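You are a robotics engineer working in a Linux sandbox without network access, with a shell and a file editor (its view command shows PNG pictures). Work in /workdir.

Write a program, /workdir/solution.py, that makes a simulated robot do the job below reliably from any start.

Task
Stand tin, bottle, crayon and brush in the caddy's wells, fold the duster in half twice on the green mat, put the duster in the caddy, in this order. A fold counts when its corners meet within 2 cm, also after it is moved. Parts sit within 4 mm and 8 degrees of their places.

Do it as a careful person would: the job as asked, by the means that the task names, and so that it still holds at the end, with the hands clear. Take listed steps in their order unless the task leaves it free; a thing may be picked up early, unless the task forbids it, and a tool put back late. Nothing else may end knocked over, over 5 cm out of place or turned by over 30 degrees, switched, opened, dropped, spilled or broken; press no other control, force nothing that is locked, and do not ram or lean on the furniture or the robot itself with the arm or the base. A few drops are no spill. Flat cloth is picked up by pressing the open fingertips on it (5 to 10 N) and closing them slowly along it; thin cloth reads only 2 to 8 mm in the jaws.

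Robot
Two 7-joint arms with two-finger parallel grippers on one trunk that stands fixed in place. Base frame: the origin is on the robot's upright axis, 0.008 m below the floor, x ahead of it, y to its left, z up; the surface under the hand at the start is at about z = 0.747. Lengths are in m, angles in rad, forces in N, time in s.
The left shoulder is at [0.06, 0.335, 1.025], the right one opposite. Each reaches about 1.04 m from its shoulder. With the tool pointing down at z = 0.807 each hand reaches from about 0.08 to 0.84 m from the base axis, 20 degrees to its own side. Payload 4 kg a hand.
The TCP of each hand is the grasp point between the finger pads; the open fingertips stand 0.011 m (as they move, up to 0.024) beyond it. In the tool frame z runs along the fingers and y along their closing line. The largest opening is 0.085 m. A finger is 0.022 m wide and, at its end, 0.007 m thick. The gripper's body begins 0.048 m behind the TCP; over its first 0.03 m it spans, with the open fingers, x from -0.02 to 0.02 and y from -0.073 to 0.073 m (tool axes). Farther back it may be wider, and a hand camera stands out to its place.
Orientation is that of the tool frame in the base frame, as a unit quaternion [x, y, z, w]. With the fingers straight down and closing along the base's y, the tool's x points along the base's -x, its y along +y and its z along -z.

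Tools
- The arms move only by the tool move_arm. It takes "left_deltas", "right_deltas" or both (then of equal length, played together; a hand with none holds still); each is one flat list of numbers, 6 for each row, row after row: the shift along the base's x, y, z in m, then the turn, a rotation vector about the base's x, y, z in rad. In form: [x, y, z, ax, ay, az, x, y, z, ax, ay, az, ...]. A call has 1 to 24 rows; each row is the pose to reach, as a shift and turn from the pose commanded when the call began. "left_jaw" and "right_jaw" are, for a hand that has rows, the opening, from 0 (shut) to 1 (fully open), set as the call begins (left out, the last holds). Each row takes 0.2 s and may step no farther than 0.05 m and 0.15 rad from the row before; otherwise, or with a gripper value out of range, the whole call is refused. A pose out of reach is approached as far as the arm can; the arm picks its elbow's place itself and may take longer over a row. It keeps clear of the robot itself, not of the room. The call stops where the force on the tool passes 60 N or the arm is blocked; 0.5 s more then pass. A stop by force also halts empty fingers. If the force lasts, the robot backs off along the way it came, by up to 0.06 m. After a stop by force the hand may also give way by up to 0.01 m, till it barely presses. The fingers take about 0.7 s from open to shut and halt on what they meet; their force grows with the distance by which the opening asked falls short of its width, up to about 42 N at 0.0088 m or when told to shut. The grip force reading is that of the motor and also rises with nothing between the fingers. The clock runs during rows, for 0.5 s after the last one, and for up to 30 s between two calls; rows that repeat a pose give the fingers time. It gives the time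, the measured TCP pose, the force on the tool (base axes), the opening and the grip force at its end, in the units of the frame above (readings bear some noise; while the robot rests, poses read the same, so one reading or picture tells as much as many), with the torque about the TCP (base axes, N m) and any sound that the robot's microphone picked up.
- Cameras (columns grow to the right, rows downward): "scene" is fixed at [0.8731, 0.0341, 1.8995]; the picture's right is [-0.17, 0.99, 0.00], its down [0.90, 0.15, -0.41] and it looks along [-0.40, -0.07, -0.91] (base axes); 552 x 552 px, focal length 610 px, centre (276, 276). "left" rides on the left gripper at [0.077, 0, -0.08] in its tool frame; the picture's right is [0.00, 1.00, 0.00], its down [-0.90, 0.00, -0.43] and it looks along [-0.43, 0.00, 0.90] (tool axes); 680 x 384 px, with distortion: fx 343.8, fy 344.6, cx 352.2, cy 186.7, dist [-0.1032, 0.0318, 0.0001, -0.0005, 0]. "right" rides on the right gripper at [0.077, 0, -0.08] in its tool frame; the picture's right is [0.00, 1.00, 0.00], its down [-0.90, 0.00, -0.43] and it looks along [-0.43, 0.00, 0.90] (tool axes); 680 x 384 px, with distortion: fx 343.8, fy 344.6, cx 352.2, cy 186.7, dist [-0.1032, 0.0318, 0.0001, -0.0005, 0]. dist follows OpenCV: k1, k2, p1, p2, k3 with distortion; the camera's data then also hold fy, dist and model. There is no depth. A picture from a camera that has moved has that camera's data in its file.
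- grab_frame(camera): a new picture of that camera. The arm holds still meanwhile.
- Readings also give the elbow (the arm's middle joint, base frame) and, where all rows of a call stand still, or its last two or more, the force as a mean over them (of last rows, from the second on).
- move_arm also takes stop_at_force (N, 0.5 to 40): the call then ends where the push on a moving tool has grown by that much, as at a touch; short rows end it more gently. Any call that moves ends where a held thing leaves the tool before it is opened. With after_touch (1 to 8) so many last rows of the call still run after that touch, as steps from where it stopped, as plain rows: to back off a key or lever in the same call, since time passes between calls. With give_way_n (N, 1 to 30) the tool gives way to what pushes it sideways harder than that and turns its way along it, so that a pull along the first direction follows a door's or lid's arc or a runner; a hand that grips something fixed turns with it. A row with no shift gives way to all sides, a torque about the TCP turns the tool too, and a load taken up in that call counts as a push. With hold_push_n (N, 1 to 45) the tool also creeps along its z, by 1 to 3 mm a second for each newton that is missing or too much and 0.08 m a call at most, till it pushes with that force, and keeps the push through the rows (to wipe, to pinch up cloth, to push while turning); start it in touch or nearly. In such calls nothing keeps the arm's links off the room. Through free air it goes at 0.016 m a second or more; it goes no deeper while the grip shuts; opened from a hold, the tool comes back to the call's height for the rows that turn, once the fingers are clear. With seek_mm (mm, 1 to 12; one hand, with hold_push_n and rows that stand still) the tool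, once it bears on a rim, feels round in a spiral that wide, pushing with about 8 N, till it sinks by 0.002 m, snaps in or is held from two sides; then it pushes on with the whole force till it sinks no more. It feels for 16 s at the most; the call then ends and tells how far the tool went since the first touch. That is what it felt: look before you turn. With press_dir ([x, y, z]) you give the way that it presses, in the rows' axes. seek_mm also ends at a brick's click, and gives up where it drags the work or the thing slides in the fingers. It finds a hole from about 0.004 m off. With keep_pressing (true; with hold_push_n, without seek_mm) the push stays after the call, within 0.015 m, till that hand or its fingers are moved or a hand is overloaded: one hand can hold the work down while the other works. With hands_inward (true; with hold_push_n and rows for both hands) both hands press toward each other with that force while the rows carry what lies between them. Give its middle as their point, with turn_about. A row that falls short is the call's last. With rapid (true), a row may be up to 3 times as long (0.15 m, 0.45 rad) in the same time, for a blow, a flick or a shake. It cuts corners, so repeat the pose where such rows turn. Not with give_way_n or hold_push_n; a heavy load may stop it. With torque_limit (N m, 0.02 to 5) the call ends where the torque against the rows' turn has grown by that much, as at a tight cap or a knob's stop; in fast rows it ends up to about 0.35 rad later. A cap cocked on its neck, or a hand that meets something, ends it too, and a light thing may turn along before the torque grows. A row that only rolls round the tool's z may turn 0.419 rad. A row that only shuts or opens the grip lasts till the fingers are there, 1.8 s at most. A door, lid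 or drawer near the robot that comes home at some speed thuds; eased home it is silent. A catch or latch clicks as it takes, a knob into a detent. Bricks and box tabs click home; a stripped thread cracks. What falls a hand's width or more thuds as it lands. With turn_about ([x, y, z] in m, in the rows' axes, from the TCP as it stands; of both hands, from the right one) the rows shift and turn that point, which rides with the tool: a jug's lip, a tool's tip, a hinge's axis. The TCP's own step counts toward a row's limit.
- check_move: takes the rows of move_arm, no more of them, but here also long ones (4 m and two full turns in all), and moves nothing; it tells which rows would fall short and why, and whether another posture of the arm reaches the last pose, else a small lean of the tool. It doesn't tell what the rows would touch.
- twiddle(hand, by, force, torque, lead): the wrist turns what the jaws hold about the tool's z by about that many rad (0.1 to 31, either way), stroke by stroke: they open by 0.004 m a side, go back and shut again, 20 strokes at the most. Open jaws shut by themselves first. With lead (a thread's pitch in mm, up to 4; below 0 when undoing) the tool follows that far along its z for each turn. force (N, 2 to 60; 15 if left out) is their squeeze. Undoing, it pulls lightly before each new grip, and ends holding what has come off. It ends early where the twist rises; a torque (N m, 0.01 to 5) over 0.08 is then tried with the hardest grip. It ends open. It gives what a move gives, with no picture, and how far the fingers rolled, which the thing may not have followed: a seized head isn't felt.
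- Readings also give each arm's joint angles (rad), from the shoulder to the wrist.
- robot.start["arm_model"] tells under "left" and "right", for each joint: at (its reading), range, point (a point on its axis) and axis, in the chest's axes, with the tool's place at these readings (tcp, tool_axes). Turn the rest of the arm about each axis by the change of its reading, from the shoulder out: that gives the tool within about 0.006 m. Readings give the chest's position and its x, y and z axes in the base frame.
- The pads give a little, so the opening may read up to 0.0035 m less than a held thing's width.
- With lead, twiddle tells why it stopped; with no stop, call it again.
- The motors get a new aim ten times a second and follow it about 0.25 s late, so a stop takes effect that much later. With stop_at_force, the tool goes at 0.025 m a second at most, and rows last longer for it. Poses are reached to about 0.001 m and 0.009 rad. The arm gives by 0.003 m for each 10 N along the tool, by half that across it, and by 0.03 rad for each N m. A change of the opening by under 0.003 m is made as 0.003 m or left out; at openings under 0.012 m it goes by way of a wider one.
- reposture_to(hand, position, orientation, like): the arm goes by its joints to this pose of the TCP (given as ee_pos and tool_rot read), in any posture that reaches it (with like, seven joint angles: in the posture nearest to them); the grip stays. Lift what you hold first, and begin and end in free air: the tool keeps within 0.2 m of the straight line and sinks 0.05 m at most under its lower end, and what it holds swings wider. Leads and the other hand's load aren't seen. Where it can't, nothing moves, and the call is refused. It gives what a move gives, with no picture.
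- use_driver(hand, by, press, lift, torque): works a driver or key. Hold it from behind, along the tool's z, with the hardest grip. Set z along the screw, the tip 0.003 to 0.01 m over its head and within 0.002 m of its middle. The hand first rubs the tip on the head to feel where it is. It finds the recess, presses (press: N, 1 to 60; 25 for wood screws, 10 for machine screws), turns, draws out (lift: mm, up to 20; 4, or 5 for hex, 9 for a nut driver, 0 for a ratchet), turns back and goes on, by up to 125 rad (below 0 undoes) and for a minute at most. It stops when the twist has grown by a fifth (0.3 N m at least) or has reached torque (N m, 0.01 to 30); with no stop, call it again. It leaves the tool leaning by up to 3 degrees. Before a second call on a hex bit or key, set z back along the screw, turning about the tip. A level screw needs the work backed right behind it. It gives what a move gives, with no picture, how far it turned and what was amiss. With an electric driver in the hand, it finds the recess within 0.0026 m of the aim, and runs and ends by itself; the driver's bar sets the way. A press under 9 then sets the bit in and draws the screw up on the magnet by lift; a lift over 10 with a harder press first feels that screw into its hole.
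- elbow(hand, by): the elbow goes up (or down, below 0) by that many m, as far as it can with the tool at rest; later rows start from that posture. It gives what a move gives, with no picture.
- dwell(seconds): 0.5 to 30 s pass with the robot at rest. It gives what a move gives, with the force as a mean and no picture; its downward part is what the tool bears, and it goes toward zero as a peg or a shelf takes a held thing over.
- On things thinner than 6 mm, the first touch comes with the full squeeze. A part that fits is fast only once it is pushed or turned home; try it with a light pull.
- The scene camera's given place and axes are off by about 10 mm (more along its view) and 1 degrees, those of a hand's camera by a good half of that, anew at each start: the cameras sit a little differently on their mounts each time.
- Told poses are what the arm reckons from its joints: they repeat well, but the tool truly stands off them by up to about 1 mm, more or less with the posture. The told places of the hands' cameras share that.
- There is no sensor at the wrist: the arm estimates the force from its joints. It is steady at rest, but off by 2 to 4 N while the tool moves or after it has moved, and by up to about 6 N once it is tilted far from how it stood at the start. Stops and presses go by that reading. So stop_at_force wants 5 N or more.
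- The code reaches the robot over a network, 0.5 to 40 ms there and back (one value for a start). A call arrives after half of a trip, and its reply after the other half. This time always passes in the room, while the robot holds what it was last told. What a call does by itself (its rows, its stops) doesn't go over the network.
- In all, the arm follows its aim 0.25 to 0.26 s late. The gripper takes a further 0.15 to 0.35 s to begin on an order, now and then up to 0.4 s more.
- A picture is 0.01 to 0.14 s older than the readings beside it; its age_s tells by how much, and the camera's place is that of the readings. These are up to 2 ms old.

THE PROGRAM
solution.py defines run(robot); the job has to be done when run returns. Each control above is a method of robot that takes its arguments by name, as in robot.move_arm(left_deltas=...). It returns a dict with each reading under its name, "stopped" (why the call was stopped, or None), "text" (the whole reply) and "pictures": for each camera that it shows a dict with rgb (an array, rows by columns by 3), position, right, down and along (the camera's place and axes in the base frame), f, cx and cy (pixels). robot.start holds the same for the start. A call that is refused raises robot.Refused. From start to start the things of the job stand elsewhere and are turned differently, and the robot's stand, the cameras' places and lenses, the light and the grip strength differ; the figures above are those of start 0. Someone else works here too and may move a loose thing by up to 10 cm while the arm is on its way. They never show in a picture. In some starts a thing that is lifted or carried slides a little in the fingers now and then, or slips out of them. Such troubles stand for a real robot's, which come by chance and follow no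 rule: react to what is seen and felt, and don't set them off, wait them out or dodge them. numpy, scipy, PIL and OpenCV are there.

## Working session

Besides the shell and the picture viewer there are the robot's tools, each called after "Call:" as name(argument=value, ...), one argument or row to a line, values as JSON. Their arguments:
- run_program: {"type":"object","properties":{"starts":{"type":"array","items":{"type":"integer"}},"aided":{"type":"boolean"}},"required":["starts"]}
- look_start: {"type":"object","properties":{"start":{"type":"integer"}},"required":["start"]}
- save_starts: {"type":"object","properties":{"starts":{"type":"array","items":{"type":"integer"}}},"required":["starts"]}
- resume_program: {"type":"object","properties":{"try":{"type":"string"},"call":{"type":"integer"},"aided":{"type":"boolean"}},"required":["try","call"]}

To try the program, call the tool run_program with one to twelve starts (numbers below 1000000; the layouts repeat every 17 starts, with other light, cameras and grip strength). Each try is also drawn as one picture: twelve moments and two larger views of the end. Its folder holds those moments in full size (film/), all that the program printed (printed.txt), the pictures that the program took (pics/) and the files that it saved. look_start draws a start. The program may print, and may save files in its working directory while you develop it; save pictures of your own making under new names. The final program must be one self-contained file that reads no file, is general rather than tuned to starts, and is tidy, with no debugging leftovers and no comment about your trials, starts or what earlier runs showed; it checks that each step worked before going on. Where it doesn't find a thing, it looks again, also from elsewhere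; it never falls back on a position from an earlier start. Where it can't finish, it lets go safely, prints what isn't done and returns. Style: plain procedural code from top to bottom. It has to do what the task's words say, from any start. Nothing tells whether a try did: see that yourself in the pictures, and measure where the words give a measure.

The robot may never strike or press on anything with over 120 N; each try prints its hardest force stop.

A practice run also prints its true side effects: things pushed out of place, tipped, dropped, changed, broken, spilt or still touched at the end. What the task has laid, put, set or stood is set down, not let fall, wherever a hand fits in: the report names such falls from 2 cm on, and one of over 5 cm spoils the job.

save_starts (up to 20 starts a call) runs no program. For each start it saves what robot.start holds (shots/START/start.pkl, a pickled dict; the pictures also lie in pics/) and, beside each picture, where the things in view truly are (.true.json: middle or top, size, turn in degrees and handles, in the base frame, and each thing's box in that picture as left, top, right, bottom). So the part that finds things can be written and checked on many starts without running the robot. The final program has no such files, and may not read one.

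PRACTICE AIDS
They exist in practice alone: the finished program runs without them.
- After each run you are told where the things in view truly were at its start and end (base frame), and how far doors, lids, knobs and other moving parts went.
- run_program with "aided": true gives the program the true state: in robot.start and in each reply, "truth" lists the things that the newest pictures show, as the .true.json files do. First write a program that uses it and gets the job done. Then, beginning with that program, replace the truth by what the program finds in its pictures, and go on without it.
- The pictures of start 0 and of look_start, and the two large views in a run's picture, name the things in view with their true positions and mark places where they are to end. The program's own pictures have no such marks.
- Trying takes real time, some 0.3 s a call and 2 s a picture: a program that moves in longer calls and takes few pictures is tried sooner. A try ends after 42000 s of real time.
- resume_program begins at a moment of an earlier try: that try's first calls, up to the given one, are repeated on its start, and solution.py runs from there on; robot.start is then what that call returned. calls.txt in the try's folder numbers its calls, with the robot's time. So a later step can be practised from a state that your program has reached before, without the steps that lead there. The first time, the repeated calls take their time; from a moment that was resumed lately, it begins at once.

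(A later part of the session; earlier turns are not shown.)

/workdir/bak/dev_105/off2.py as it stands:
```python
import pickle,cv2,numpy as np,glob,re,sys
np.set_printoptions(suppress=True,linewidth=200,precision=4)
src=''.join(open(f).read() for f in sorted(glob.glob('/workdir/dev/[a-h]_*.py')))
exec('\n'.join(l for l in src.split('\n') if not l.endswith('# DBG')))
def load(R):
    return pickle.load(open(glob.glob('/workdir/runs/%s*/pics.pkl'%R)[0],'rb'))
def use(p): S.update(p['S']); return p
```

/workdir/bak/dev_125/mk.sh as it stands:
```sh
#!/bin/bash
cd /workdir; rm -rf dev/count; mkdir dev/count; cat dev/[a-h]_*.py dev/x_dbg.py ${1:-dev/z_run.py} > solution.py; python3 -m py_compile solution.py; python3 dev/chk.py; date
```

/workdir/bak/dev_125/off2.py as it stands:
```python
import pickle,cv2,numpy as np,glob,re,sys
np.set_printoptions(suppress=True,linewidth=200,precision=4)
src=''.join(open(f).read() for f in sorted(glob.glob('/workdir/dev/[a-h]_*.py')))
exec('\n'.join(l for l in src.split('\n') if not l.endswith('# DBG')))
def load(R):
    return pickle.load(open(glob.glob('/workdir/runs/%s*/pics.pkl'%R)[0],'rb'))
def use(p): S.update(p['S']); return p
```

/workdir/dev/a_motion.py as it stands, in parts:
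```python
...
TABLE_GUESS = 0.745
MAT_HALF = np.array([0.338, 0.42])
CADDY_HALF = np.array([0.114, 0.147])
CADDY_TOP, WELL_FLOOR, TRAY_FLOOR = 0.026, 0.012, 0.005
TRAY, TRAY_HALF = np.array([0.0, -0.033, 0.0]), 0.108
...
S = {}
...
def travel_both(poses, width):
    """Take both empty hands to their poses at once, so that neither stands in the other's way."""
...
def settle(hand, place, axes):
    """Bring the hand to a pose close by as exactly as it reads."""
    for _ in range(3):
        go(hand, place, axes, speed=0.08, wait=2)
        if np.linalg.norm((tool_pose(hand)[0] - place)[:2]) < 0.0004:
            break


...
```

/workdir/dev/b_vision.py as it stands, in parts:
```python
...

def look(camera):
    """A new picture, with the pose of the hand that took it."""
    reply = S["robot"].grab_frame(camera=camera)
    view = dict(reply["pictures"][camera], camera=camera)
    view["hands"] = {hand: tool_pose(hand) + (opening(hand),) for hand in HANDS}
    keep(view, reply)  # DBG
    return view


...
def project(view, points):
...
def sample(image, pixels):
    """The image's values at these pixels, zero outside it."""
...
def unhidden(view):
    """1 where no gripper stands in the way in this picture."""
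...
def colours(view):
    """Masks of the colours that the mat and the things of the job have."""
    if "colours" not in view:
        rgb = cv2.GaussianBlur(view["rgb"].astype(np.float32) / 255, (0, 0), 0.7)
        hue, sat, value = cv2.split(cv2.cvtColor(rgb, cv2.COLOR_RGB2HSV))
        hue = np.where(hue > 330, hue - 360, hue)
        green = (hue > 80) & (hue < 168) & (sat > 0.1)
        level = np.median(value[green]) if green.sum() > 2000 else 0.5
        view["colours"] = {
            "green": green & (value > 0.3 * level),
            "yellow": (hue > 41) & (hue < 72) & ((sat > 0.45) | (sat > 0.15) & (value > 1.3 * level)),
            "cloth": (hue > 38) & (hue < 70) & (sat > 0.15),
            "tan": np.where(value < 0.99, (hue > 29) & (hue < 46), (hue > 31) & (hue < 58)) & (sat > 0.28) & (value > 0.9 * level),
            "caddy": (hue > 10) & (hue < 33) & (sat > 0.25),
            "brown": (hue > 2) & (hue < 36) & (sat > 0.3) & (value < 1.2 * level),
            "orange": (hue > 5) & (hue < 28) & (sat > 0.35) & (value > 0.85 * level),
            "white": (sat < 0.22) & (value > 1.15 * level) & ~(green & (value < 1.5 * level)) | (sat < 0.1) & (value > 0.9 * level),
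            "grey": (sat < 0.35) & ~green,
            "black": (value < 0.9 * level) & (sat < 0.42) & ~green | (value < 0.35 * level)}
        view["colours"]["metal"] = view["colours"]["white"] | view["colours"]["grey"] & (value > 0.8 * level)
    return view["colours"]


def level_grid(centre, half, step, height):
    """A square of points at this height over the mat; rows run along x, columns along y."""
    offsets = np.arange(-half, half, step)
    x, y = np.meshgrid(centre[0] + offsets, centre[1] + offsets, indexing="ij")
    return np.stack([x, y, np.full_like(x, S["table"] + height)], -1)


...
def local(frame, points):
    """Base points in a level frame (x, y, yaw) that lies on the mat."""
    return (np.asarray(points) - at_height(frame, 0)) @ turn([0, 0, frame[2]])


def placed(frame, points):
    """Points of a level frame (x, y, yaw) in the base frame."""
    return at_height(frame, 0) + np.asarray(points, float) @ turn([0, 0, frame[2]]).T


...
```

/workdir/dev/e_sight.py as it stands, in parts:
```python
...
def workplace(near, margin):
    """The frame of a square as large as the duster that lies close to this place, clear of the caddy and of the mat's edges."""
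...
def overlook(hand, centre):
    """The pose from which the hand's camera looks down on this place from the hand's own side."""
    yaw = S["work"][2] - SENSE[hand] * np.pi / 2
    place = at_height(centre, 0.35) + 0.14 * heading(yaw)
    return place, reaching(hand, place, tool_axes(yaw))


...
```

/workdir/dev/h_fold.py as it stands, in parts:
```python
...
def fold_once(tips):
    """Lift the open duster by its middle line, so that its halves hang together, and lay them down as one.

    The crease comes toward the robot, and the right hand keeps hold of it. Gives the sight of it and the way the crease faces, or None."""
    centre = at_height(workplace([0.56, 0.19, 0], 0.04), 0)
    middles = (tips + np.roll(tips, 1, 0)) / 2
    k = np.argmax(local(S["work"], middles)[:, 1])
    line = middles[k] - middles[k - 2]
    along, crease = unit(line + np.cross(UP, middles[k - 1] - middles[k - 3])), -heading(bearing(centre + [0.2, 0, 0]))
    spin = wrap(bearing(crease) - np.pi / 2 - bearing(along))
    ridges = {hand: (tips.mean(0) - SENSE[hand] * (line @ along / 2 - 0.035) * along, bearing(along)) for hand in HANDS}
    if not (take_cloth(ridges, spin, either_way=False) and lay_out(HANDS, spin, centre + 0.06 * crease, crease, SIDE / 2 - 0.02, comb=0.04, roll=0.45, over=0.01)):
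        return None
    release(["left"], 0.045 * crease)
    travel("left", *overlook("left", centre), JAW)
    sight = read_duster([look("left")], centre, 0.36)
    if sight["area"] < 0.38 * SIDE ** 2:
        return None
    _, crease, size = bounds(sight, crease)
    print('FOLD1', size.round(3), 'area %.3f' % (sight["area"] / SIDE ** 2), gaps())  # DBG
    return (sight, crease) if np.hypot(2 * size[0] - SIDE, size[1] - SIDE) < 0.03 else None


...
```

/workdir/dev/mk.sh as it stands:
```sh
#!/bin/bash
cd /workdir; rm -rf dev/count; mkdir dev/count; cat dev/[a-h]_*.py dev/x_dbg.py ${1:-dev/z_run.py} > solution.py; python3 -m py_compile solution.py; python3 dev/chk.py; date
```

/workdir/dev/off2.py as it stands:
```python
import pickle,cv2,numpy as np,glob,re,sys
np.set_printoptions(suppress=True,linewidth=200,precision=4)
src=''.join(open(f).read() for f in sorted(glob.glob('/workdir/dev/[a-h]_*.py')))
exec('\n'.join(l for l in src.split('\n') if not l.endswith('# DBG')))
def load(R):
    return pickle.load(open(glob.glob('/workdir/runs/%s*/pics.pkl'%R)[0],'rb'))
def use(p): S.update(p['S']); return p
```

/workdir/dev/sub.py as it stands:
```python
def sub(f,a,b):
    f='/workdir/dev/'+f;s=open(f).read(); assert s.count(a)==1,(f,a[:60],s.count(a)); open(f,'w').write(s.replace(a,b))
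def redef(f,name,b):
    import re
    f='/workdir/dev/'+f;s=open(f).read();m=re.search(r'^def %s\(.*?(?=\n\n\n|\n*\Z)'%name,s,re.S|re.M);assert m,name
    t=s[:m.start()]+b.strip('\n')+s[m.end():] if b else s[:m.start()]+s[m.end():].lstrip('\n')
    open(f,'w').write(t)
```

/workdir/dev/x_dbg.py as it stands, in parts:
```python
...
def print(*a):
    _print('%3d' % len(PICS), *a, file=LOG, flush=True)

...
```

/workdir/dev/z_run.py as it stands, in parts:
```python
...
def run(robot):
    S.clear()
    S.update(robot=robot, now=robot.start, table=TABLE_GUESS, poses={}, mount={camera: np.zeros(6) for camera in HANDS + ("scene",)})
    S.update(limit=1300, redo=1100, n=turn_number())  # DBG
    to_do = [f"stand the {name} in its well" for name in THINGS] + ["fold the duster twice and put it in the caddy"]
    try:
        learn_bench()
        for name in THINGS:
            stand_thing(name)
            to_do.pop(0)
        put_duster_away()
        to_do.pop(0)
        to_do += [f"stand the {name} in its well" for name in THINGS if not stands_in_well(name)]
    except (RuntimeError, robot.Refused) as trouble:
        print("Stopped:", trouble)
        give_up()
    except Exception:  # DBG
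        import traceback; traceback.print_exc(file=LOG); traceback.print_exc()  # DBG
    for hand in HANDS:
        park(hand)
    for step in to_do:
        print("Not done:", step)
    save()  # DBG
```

```bash
cd /workdir; cat > /tmp/wb.py <<'E'
exec(open('/workdir/dev/off2.py').read())
import os
def wb(rgb):
    hue, sat, value = cv2.split(cv2.cvtColor(cv2.GaussianBlur(rgb.astype(np.float32) / 255,(0,0),2), cv2.COLOR_RGB2HSV))
    mat = (hue > 55) & (hue < 180) & (sat > 0.08) & (sat < 0.45)
    m=np.median(rgb[mat], 0)
    g = np.array([.825,1,.785]) / m
    return g / g.min(), m, mat.sum()
def hsv(c): return cv2.cvtColor(np.array([[c]],np.float32)/255,cv2.COLOR_RGB2HSV)[0,0]
for R in sorted(glob.glob('/workdir/runs/125_*')+glob.glob('/workdir/runs/113_*')):
    P=pickle.load(open(R+'/pics.pkl','rb'))
    last=P[-1]; S.update(last['S'])
    for p in P[:2]:
        g,m,n=wb(p['rgb'])
        t=[t for t in (p['truth'] or []) if t['name']=='duster' and 'centre' in t]
        out=''
        S.update(P[14]['S'])
        for nm,pts in (('duster',S['heap'][S['heap'][:,2]>S['table']+0.025] if 'heap' in S else None),('tray',level_grid(placed(S['caddy'],TRAY),0.05,0.005,0.005).reshape(-1,3))):
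            if pts is None or not len(pts): continue
            px=project(p,pts); ok=sample(unhidden(p),px)>.99
            if ok.sum()<20: out+=' %s -'%nm+' '*35; continue
            c=np.median(sample(p['rgb'],px[ok]),0)
            out+=' %s %s -> %s'%(nm,hsv(c).round(2),hsv(np.minimum(c*g,255)).round(2))
        print(R[-12:],p['camera'][0],m,g.round(2),n,out)
    del P
E
python3 /tmp/wb.py
```

```text
113_start138 l [110. 133. 106.] [1.01 1.02 1.  ] 118357  duster [49.56  0.62  0.98] -> [49.86  0.63  0.99] tray [26.9   0.51  0.95] -> [27.51  0.52  0.96]
113_start138 r [ 90. 111.  90.] [1.05 1.03 1.  ] 121256  duster [48.29  0.54  0.82] -> [47.11  0.56  0.86] tray [27.02  0.52  0.85] -> [27.08  0.54  0.89]
113_start150 l [119. 150. 118.] [1.04 1.   1.  ] 136797  duster [52.37  0.6   0.95] -> [49.1   0.61  0.99] tray [27.26  0.51  0.93] -> [25.33  0.53  0.96]
113_start150 r [106. 134. 109.] [1.08 1.04 1.  ] 131703  duster [50.01  0.56  0.82] -> [46.77  0.59  0.89] tray [26.59  0.49  0.87] -> [25.6   0.52  0.94]
113_start151 l [110. 136. 109.] [1.04 1.02 1.  ] 102918  duster [50.07  0.63  0.96] -> [48.87  0.64  1.  ] tray -                                   
113_start151 r [ 96. 120.  98.] [1.07 1.04 1.  ] 139585  duster [46.84  0.46  0.76] -> [44.53  0.5   0.82] tray [27.03  0.48  0.87] -> [26.7   0.51  0.94]
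113_start152 l [103. 125.  99.] [1.01 1.01 1.  ] 146951  duster [49.3   0.61  0.92] -> [49.26  0.61  0.93] tray [25.99  0.49  0.93] -> [26.23  0.5   0.94]
113_start152 r [ 88. 108.  88.] [1.05 1.04 1.  ] 120237  duster -                                    tray [26.59  0.52  0.85] -> [27.05  0.54  0.89]
113_start153 l [ 93. 115.  93.] [1.05 1.03 1.  ] 122861  duster [50.54  0.62  0.8 ] -> [49.14  0.64  0.84] tray [26.44  0.48  0.83] -> [26.39  0.51  0.87]
113_start153 r [102. 121.  95.] [1.   1.02 1.02] 152131  duster [45.34  0.57  0.8 ] -> [47.09  0.56  0.8 ] tray [26.7   0.51  1.  ] -> [27.88  0.5   1.  ]
113_start154 l [118. 148. 123.] [1.1  1.06 1.  ] 140567  duster [54.92  0.56  1.  ] -> [60.    0.56  1.  ] tray [29.52  0.41  1.  ] -> [36.29  0.41  1.  ]
113_start154 r [108. 128. 102.] [1.   1.02 1.01] 122079  duster [41.67  0.51  0.83] -> [43.83  0.5   0.83] tray [25.28  0.51  0.99] -> [26.91  0.51  0.99]
113_start157 l [122. 152. 126.] [1.09 1.06 1.  ] 136713  duster [59.16  0.51  1.  ] -> [60.    0.51  1.  ] tray [26.2   0.51  0.9 ] -> [26.47  0.55  0.98]
113_start157 r [115. 147. 124.] [1.13 1.07 1.  ] 115803  duster [52.75  0.52  0.82] -> [48.39  0.57  0.93] tray [26.18  0.49  0.85] -> [25.78  0.55  0.96]
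113_start158 l [109. 137. 111.] [1.07 1.03 1.  ] 92334  duster [51.72  0.6   0.89] -> [48.96  0.63  0.96] tray [27.1   0.51  0.87] -> [26.21  0.54  0.93]
113_start158 r [115. 147. 120.] [1.1  1.04 1.  ] 130916  duster [52.09  0.52  0.93] -> [49.25  0.56  1.  ] tray [27.77  0.49  0.92] -> [26.44  0.54  1.  ]
113_start159 l [100. 125. 103.] [1.08 1.05 1.  ] 105137  duster [49.2   0.6   0.81] -> [47.15  0.63  0.87] tray -                                   
113_start159 r [ 99. 118.  97.] [1.03 1.05 1.  ] 126433  duster [47.44  0.54  0.83] -> [49.36  0.56  0.86] tray [25.2   0.5   0.91] -> [27.55  0.52  0.94]
113_start160 l [109. 143. 120.] [1.16 1.07 1.  ] 108059  duster [54.91  0.58  0.91] -> [52.93  0.62  1.  ] tray -                                   
113_start160 r [113. 139. 114.] [1.06 1.04 1.  ] 138083  duster [50.13  0.53  0.94] -> [49.17  0.55  0.99] tray [25.38  0.47  0.96] -> [26.97  0.5   1.  ]
113_start165 l [ 94. 114.  89.] [1.   1.   1.01] 149177  duster [49.24  0.63  0.88] -> [49.16  0.63  0.88] tray [26.57  0.52  0.87] -> [26.37  0.52  0.87]
113_start165 r [79. 97. 79.] [1.05 1.04 1.  ] 150219  duster -                                    tray [26.53  0.57  0.73] -> [26.83  0.59  0.77]
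113_start166 l [128. 157. 128.] [1.05 1.04 1.  ] 124958  duster [58.37  0.47  1.  ] -> [60.    0.47  1.  ] tray -                                   
113_start166 r [115. 124.  97.] [1.   1.12 1.13] 157663  duster [50.93  0.49  0.92] -> [65.4   0.44  0.96] tray [24.23  0.54  1.  ] -> [30.29  0.49  1.  ]
125_start170 l [118. 140. 111.] [1.   1.02 1.01] 124607  duster [52.7   0.59  0.99] -> [54.68  0.59  0.99] tray [26.89  0.5   0.96] -> [28.39  0.5   0.96]
125_start170 r [ 94. 117.  95.] [1.06 1.03 1.  ] 138110  duster [52.25  0.47  0.83] -> [49.8   0.51  0.88] tray [28.32  0.47  0.83] -> [27.93  0.5   0.88]
125_start171 l [ 96. 117.  94.] [1.03 1.02 1.  ] 140994  duster [49.77  0.63  0.86] -> [49.48  0.64  0.89] tray [27.12  0.48  0.87] -> [27.6  0.5  0.9]
125_start171 r [ 95. 114.  90.] [1.   1.01 1.  ] 134362  duster [43.61  0.53  0.73] -> [44.53  0.52  0.73] tray [25.5   0.53  0.89] -> [26.16  0.53  0.89]
125_start172 l [111. 133. 106.] [1.   1.02 1.  ] 116693  duster [50.17  0.59  0.98] -> [51.26  0.59  0.98] tray [26.49  0.5   0.94] -> [27.62  0.5   0.94]
125_start172 r [105. 126. 101.] [1.01 1.02 1.  ] 115702  duster [47.19  0.5   0.92] -> [48.4   0.5   0.93] tray [26.63  0.51  0.96] -> [27.83  0.51  0.97]
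125_start173 l [ 88. 116. 102.] [1.22 1.12 1.  ] 117515  duster [53.75  0.54  0.74] -> [47.24  0.62  0.91] tray [26.29  0.42  0.75] -> [25.94  0.52  0.92]
125_start173 r [ 91. 110.  92.] [1.06 1.07 1.  ] 139966  duster [45.5   0.54  0.77] -> [46.44  0.57  0.82] tray [24.6   0.5   0.79] -> [26.77  0.53  0.84]
125_start174 l [106. 128. 104.] [1.03 1.04 1.  ] 122331  duster [50.02  0.59  0.95] -> [50.56  0.6   0.98] tray [25.09  0.52  0.8 ] -> [26.31  0.54  0.82]
125_start174 r [112. 133. 110.] [1.03 1.05 1.  ] 120630  duster [46.34  0.53  0.95] -> [48.72  0.54  0.98] tray [24.89  0.55  0.89] -> [27.29  0.56  0.91]
125_start175 l [131. 157. 125.] [1.   1.01 1.  ] 100380  duster [51.85  0.57  0.99] -> [52.97  0.57  0.99] tray [26.87  0.52  0.95] -> [27.88  0.52  0.96]
125_start175 r [124. 150. 121.] [1.03 1.03 1.  ] 121704  duster [48.84  0.51  0.95] -> [49.31  0.53  0.97] tray [26.46  0.51  0.97] -> [27.43  0.52  0.99]
125_start176 l [109. 131. 104.] [1.   1.01 1.  ] 103924  duster [47.46  0.63  0.89] -> [48.19  0.63  0.89] tray -                                   
125_start176 r [ 99. 122.  99.] [1.05 1.03 1.  ] 139135  duster [48.9   0.56  0.82] -> [47.78  0.58  0.86] tray [26.98  0.51  0.93] -> [27.11  0.54  0.97]
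125_start177 l [115. 145. 114.] [1.04 1.   1.  ] 106999  duster [58.    0.53  0.95] -> [53.9   0.55  0.99] tray -                                   
125_start177 r [111. 115.  83.] [1.   1.17 1.27] 144964  duster [42.48  0.59  0.98] -> [55.87  0.48  0.98] tray [23.13  0.63  0.9 ] -> [27.91  0.53  0.9 ]
125_start178 l [106. 125.  98.] [1.   1.03 1.03] 124243  duster [48.08  0.66  0.92] -> [50.14  0.65  0.92] tray [26.66  0.5   0.95] -> [28.15  0.49  0.95]
125_start178 r [ 91. 109.  89.] [1.03 1.04 1.  ] 128990  duster [45.79  0.57  0.84] -> [47.15  0.58  0.87] tray [26.16  0.53  0.84] -> [27.88  0.54  0.86]
125_start179 l [102. 125. 100.] [1.03 1.02 1.  ] 122844  duster [49.21  0.62  0.9 ] -> [48.48  0.63  0.92] tray [26.67  0.51  0.85] -> [26.69  0.53  0.87]
125_start179 r [ 98. 121. 101.] [1.08 1.06 1.  ] 118778  duster [47.54  0.5   0.78] -> [46.6   0.54  0.84] tray [26.52  0.5   0.87] -> [27.42  0.54  0.94]
125_start182 l [108. 134. 111.] [1.08 1.06 1.  ] 150605  duster [54.21  0.55  0.91] -> [52.3   0.58  0.98] tray [26.4   0.44  0.94] -> [27.7   0.48  1.  ]
125_start182 r [114. 137. 118.] [1.09 1.1  1.  ] 114912  duster -                                    tray [24.55  0.5   0.99] -> [32.5  0.5  1. ]
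125_start183 l [ 96. 122.  99.] [1.08 1.03 1.  ] 120008  duster [50.87  0.61  0.84] -> [47.36  0.64  0.91] tray -                                   
125_start183 r [ 90. 114.  95.] [1.11 1.06 1.  ] 140451  duster [48.19  0.48  0.72] -> [44.92  0.53  0.79] tray [25.86  0.45  0.82] -> [25.72  0.51  0.91]
```

```bash
cd /workdir; cat > /tmp/p.py <<'E'
import sys; sys.path.insert(0,'/workdir/dev')
from sub import *
sub('b_vision.py','''def look(camera):
    """A new picture, with the pose of the hand that took it."""
    reply = S["robot"].grab_frame(camera=camera)
    view = dict(reply["pictures"][camera], camera=camera)
''','''def white_balance(rgb):
    """The gains that take a strong colour cast out of a picture which is mostly of the mat."""
    hue, sat, _ = cv2.split(cv2.cvtColor(cv2.GaussianBlur(rgb.astype(np.float32) / 255, (0, 0), 2), cv2.COLOR_RGB2HSV))
    mat = rgb[(hue > 55) & (hue < 180) & (sat > 0.08) & (sat < 0.45)]
    cast = np.log(MAT_COLOUR / np.median(np.vstack([mat, MAT_COLOUR]), 0))
    cast -= cast[1] + np.clip(cast - cast[1], -0.025, 0.025)
    return np.exp(cast - cast.min())


def look(camera):
    """A new picture in true colours, with the pose of the hand that took it."""
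    reply = S["robot"].grab_frame(camera=camera)
    view = dict(reply["pictures"][camera], camera=camera)
    S.setdefault("gains", {camera: np.ones(3) for camera in S["mount"]})  # DBG
    if camera not in S["gains"]:
        S["gains"][camera] = white_balance(view["rgb"])
        print('gains', camera, S["gains"][camera].round(2))  # DBG
    view["rgb"] = np.minimum(view["rgb"] * S["gains"][camera] + 0.5, 255).astype(np.uint8)
''')
sub('a_motion.py','MAT_HALF = np.array([0.338, 0.42])\n','MAT_HALF, MAT_COLOUR = np.array([0.338, 0.42]), np.array([104, 128, 103])\n')
sub('z_run.py','poses={}, mount','poses={}, gains={}, mount')
sub('b_vision.py','''"tan": np.where(value < 0.99, (hue > 29) & (hue < 46), (hue > 31) & (hue < 58)) & (sat > 0.28) & (value > 0.9 * level),''',
'''"tan": np.where(value < 0.99, (hue > 29) & (hue < 46) & (sat > 0.28) & (value > 0.9 * level),
                            (hue > 31) & (hue < np.where(sat < 0.4, 64, 58)) & (sat > 0.15)),''')
sub('h_fold.py','workplace([0.56, 0.19, 0], 0.04)','workplace([0.56, 0.19, 0], 0.075)')
sub('e_sight.py','''    for _ in range(3):
        travel_both({hand: overlook(hand, centre)''','''    for _ in range(3):
        centre = placed(S["mat"], np.clip(local(S["mat"], centre), [-0.28, -0.36, 0], [0.16, 0.36, 0]))
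        travel_both({hand: overlook(hand, centre)''')
E
python3 /tmp/p.py; python3 - <<'E'
import pickle,numpy as np
np.set_printoptions(suppress=True,precision=3,linewidth=200)
L=pickle.load(open('/workdir/dev/layouts.pkl','rb'))
print(type(L))
for k in (L.items() if isinstance(L,dict) else enumerate(L)):
    v=k[1]
    print(k[0], {a:b for a,b in v.items() if a in ('mat','caddy','work')} if isinstance(v,dict) else v)
E
```

```text
<class 'dict'>
4 {'mat': array([0.687, 0.053, 0.214]), 'caddy': array([ 0.743, -0.21 ,  1.639]), 'work': array([0.543, 0.123, 0.214])}
6 {'mat': array([ 0.726, -0.089, -0.048]), 'caddy': array([ 0.56 , -0.395,  4.639]), 'work': array([ 0.61 ,  0.116, -0.048])}
13 {'mat': array([ 0.67 , -0.104, -0.022]), 'caddy': array([ 0.513, -0.404,  1.305]), 'work': array([ 0.549,  0.12 , -0.022])}
12 {'mat': array([0.62 , 0.161, 0.135]), 'caddy': array([ 0.436, -0.08 ,  3.209]), 'work': array([0.505, 0.304, 0.135])}
7 {'mat': array([ 0.655, -0.176, -0.223]), 'caddy': array([ 0.574, -0.454,  4.362]), 'work': array([ 0.582,  0.07 , -0.223])}
5 {'mat': array([ 0.732, -0.126, -0.039]), 'caddy': array([ 0.62 , -0.342,  4.286]), 'work': array([ 0.615,  0.102, -0.039])}
1 {'mat': array([0.62 , 0.036, 0.118]), 'caddy': array([ 0.582, -0.297,  4.824]), 'work': array([0.53 , 0.12 , 0.118])}
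0 {'mat': array([ 0.654, -0.027, -0.022]), 'caddy': array([ 0.521, -0.303,  4.724]), 'work': array([ 0.531,  0.12 , -0.022])}
16 {'mat': array([0.619, 0.13 , 0.048]), 'caddy': array([ 0.448, -0.194,  4.74 ]), 'work': array([0.529, 0.144, 0.048])}
15 {'mat': array([ 0.689, -0.136, -0.135]), 'caddy': array([ 0.529, -0.422,  4.73 ]), 'work': array([ 0.594,  0.102, -0.135])}
14 {'mat': array([ 0.656,  0.004, -0.048]), 'caddy': array([ 0.692, -0.29 ,  6.098]), 'work': array([ 0.536,  0.12 , -0.048])}
2 {'mat': array([0.711, 0.008, 0.153]), 'caddy': array([ 0.626, -0.274,  4.882]), 'work': array([0.565, 0.125, 0.153])}
11 {'mat': array([0.705, 0.042, 0.153]), 'caddy': array([ 0.739, -0.236,  5.042]), 'work': array([0.565, 0.125, 0.153])}
9 {'mat': array([0.698, 0.013, 0.24 ]), 'caddy': array([ 0.651, -0.246,  4.836]), 'work': array([0.541, 0.123, 0.24 ])}
3 {'mat': array([ 0.626, -0.063, -0.031]), 'caddy': array([ 0.575, -0.256,  4.749]), 'work': array([ 0.53 ,  0.12 , -0.031])}
8 {'mat': array([0.685, 0.083, 0.048]), 'caddy': array([ 0.538, -0.235,  4.743]), 'work': array([0.558, 0.121, 0.048])}
```

```bash
cd /workdir; sed -i 's/\[0.16, 0.36, 0\]/[0.08, 0.36, 0]/' dev/e_sight.py; mkdir -p bak; cp -r dev bak/dev_127; dev/mk.sh
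```

```text
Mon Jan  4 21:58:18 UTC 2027
```

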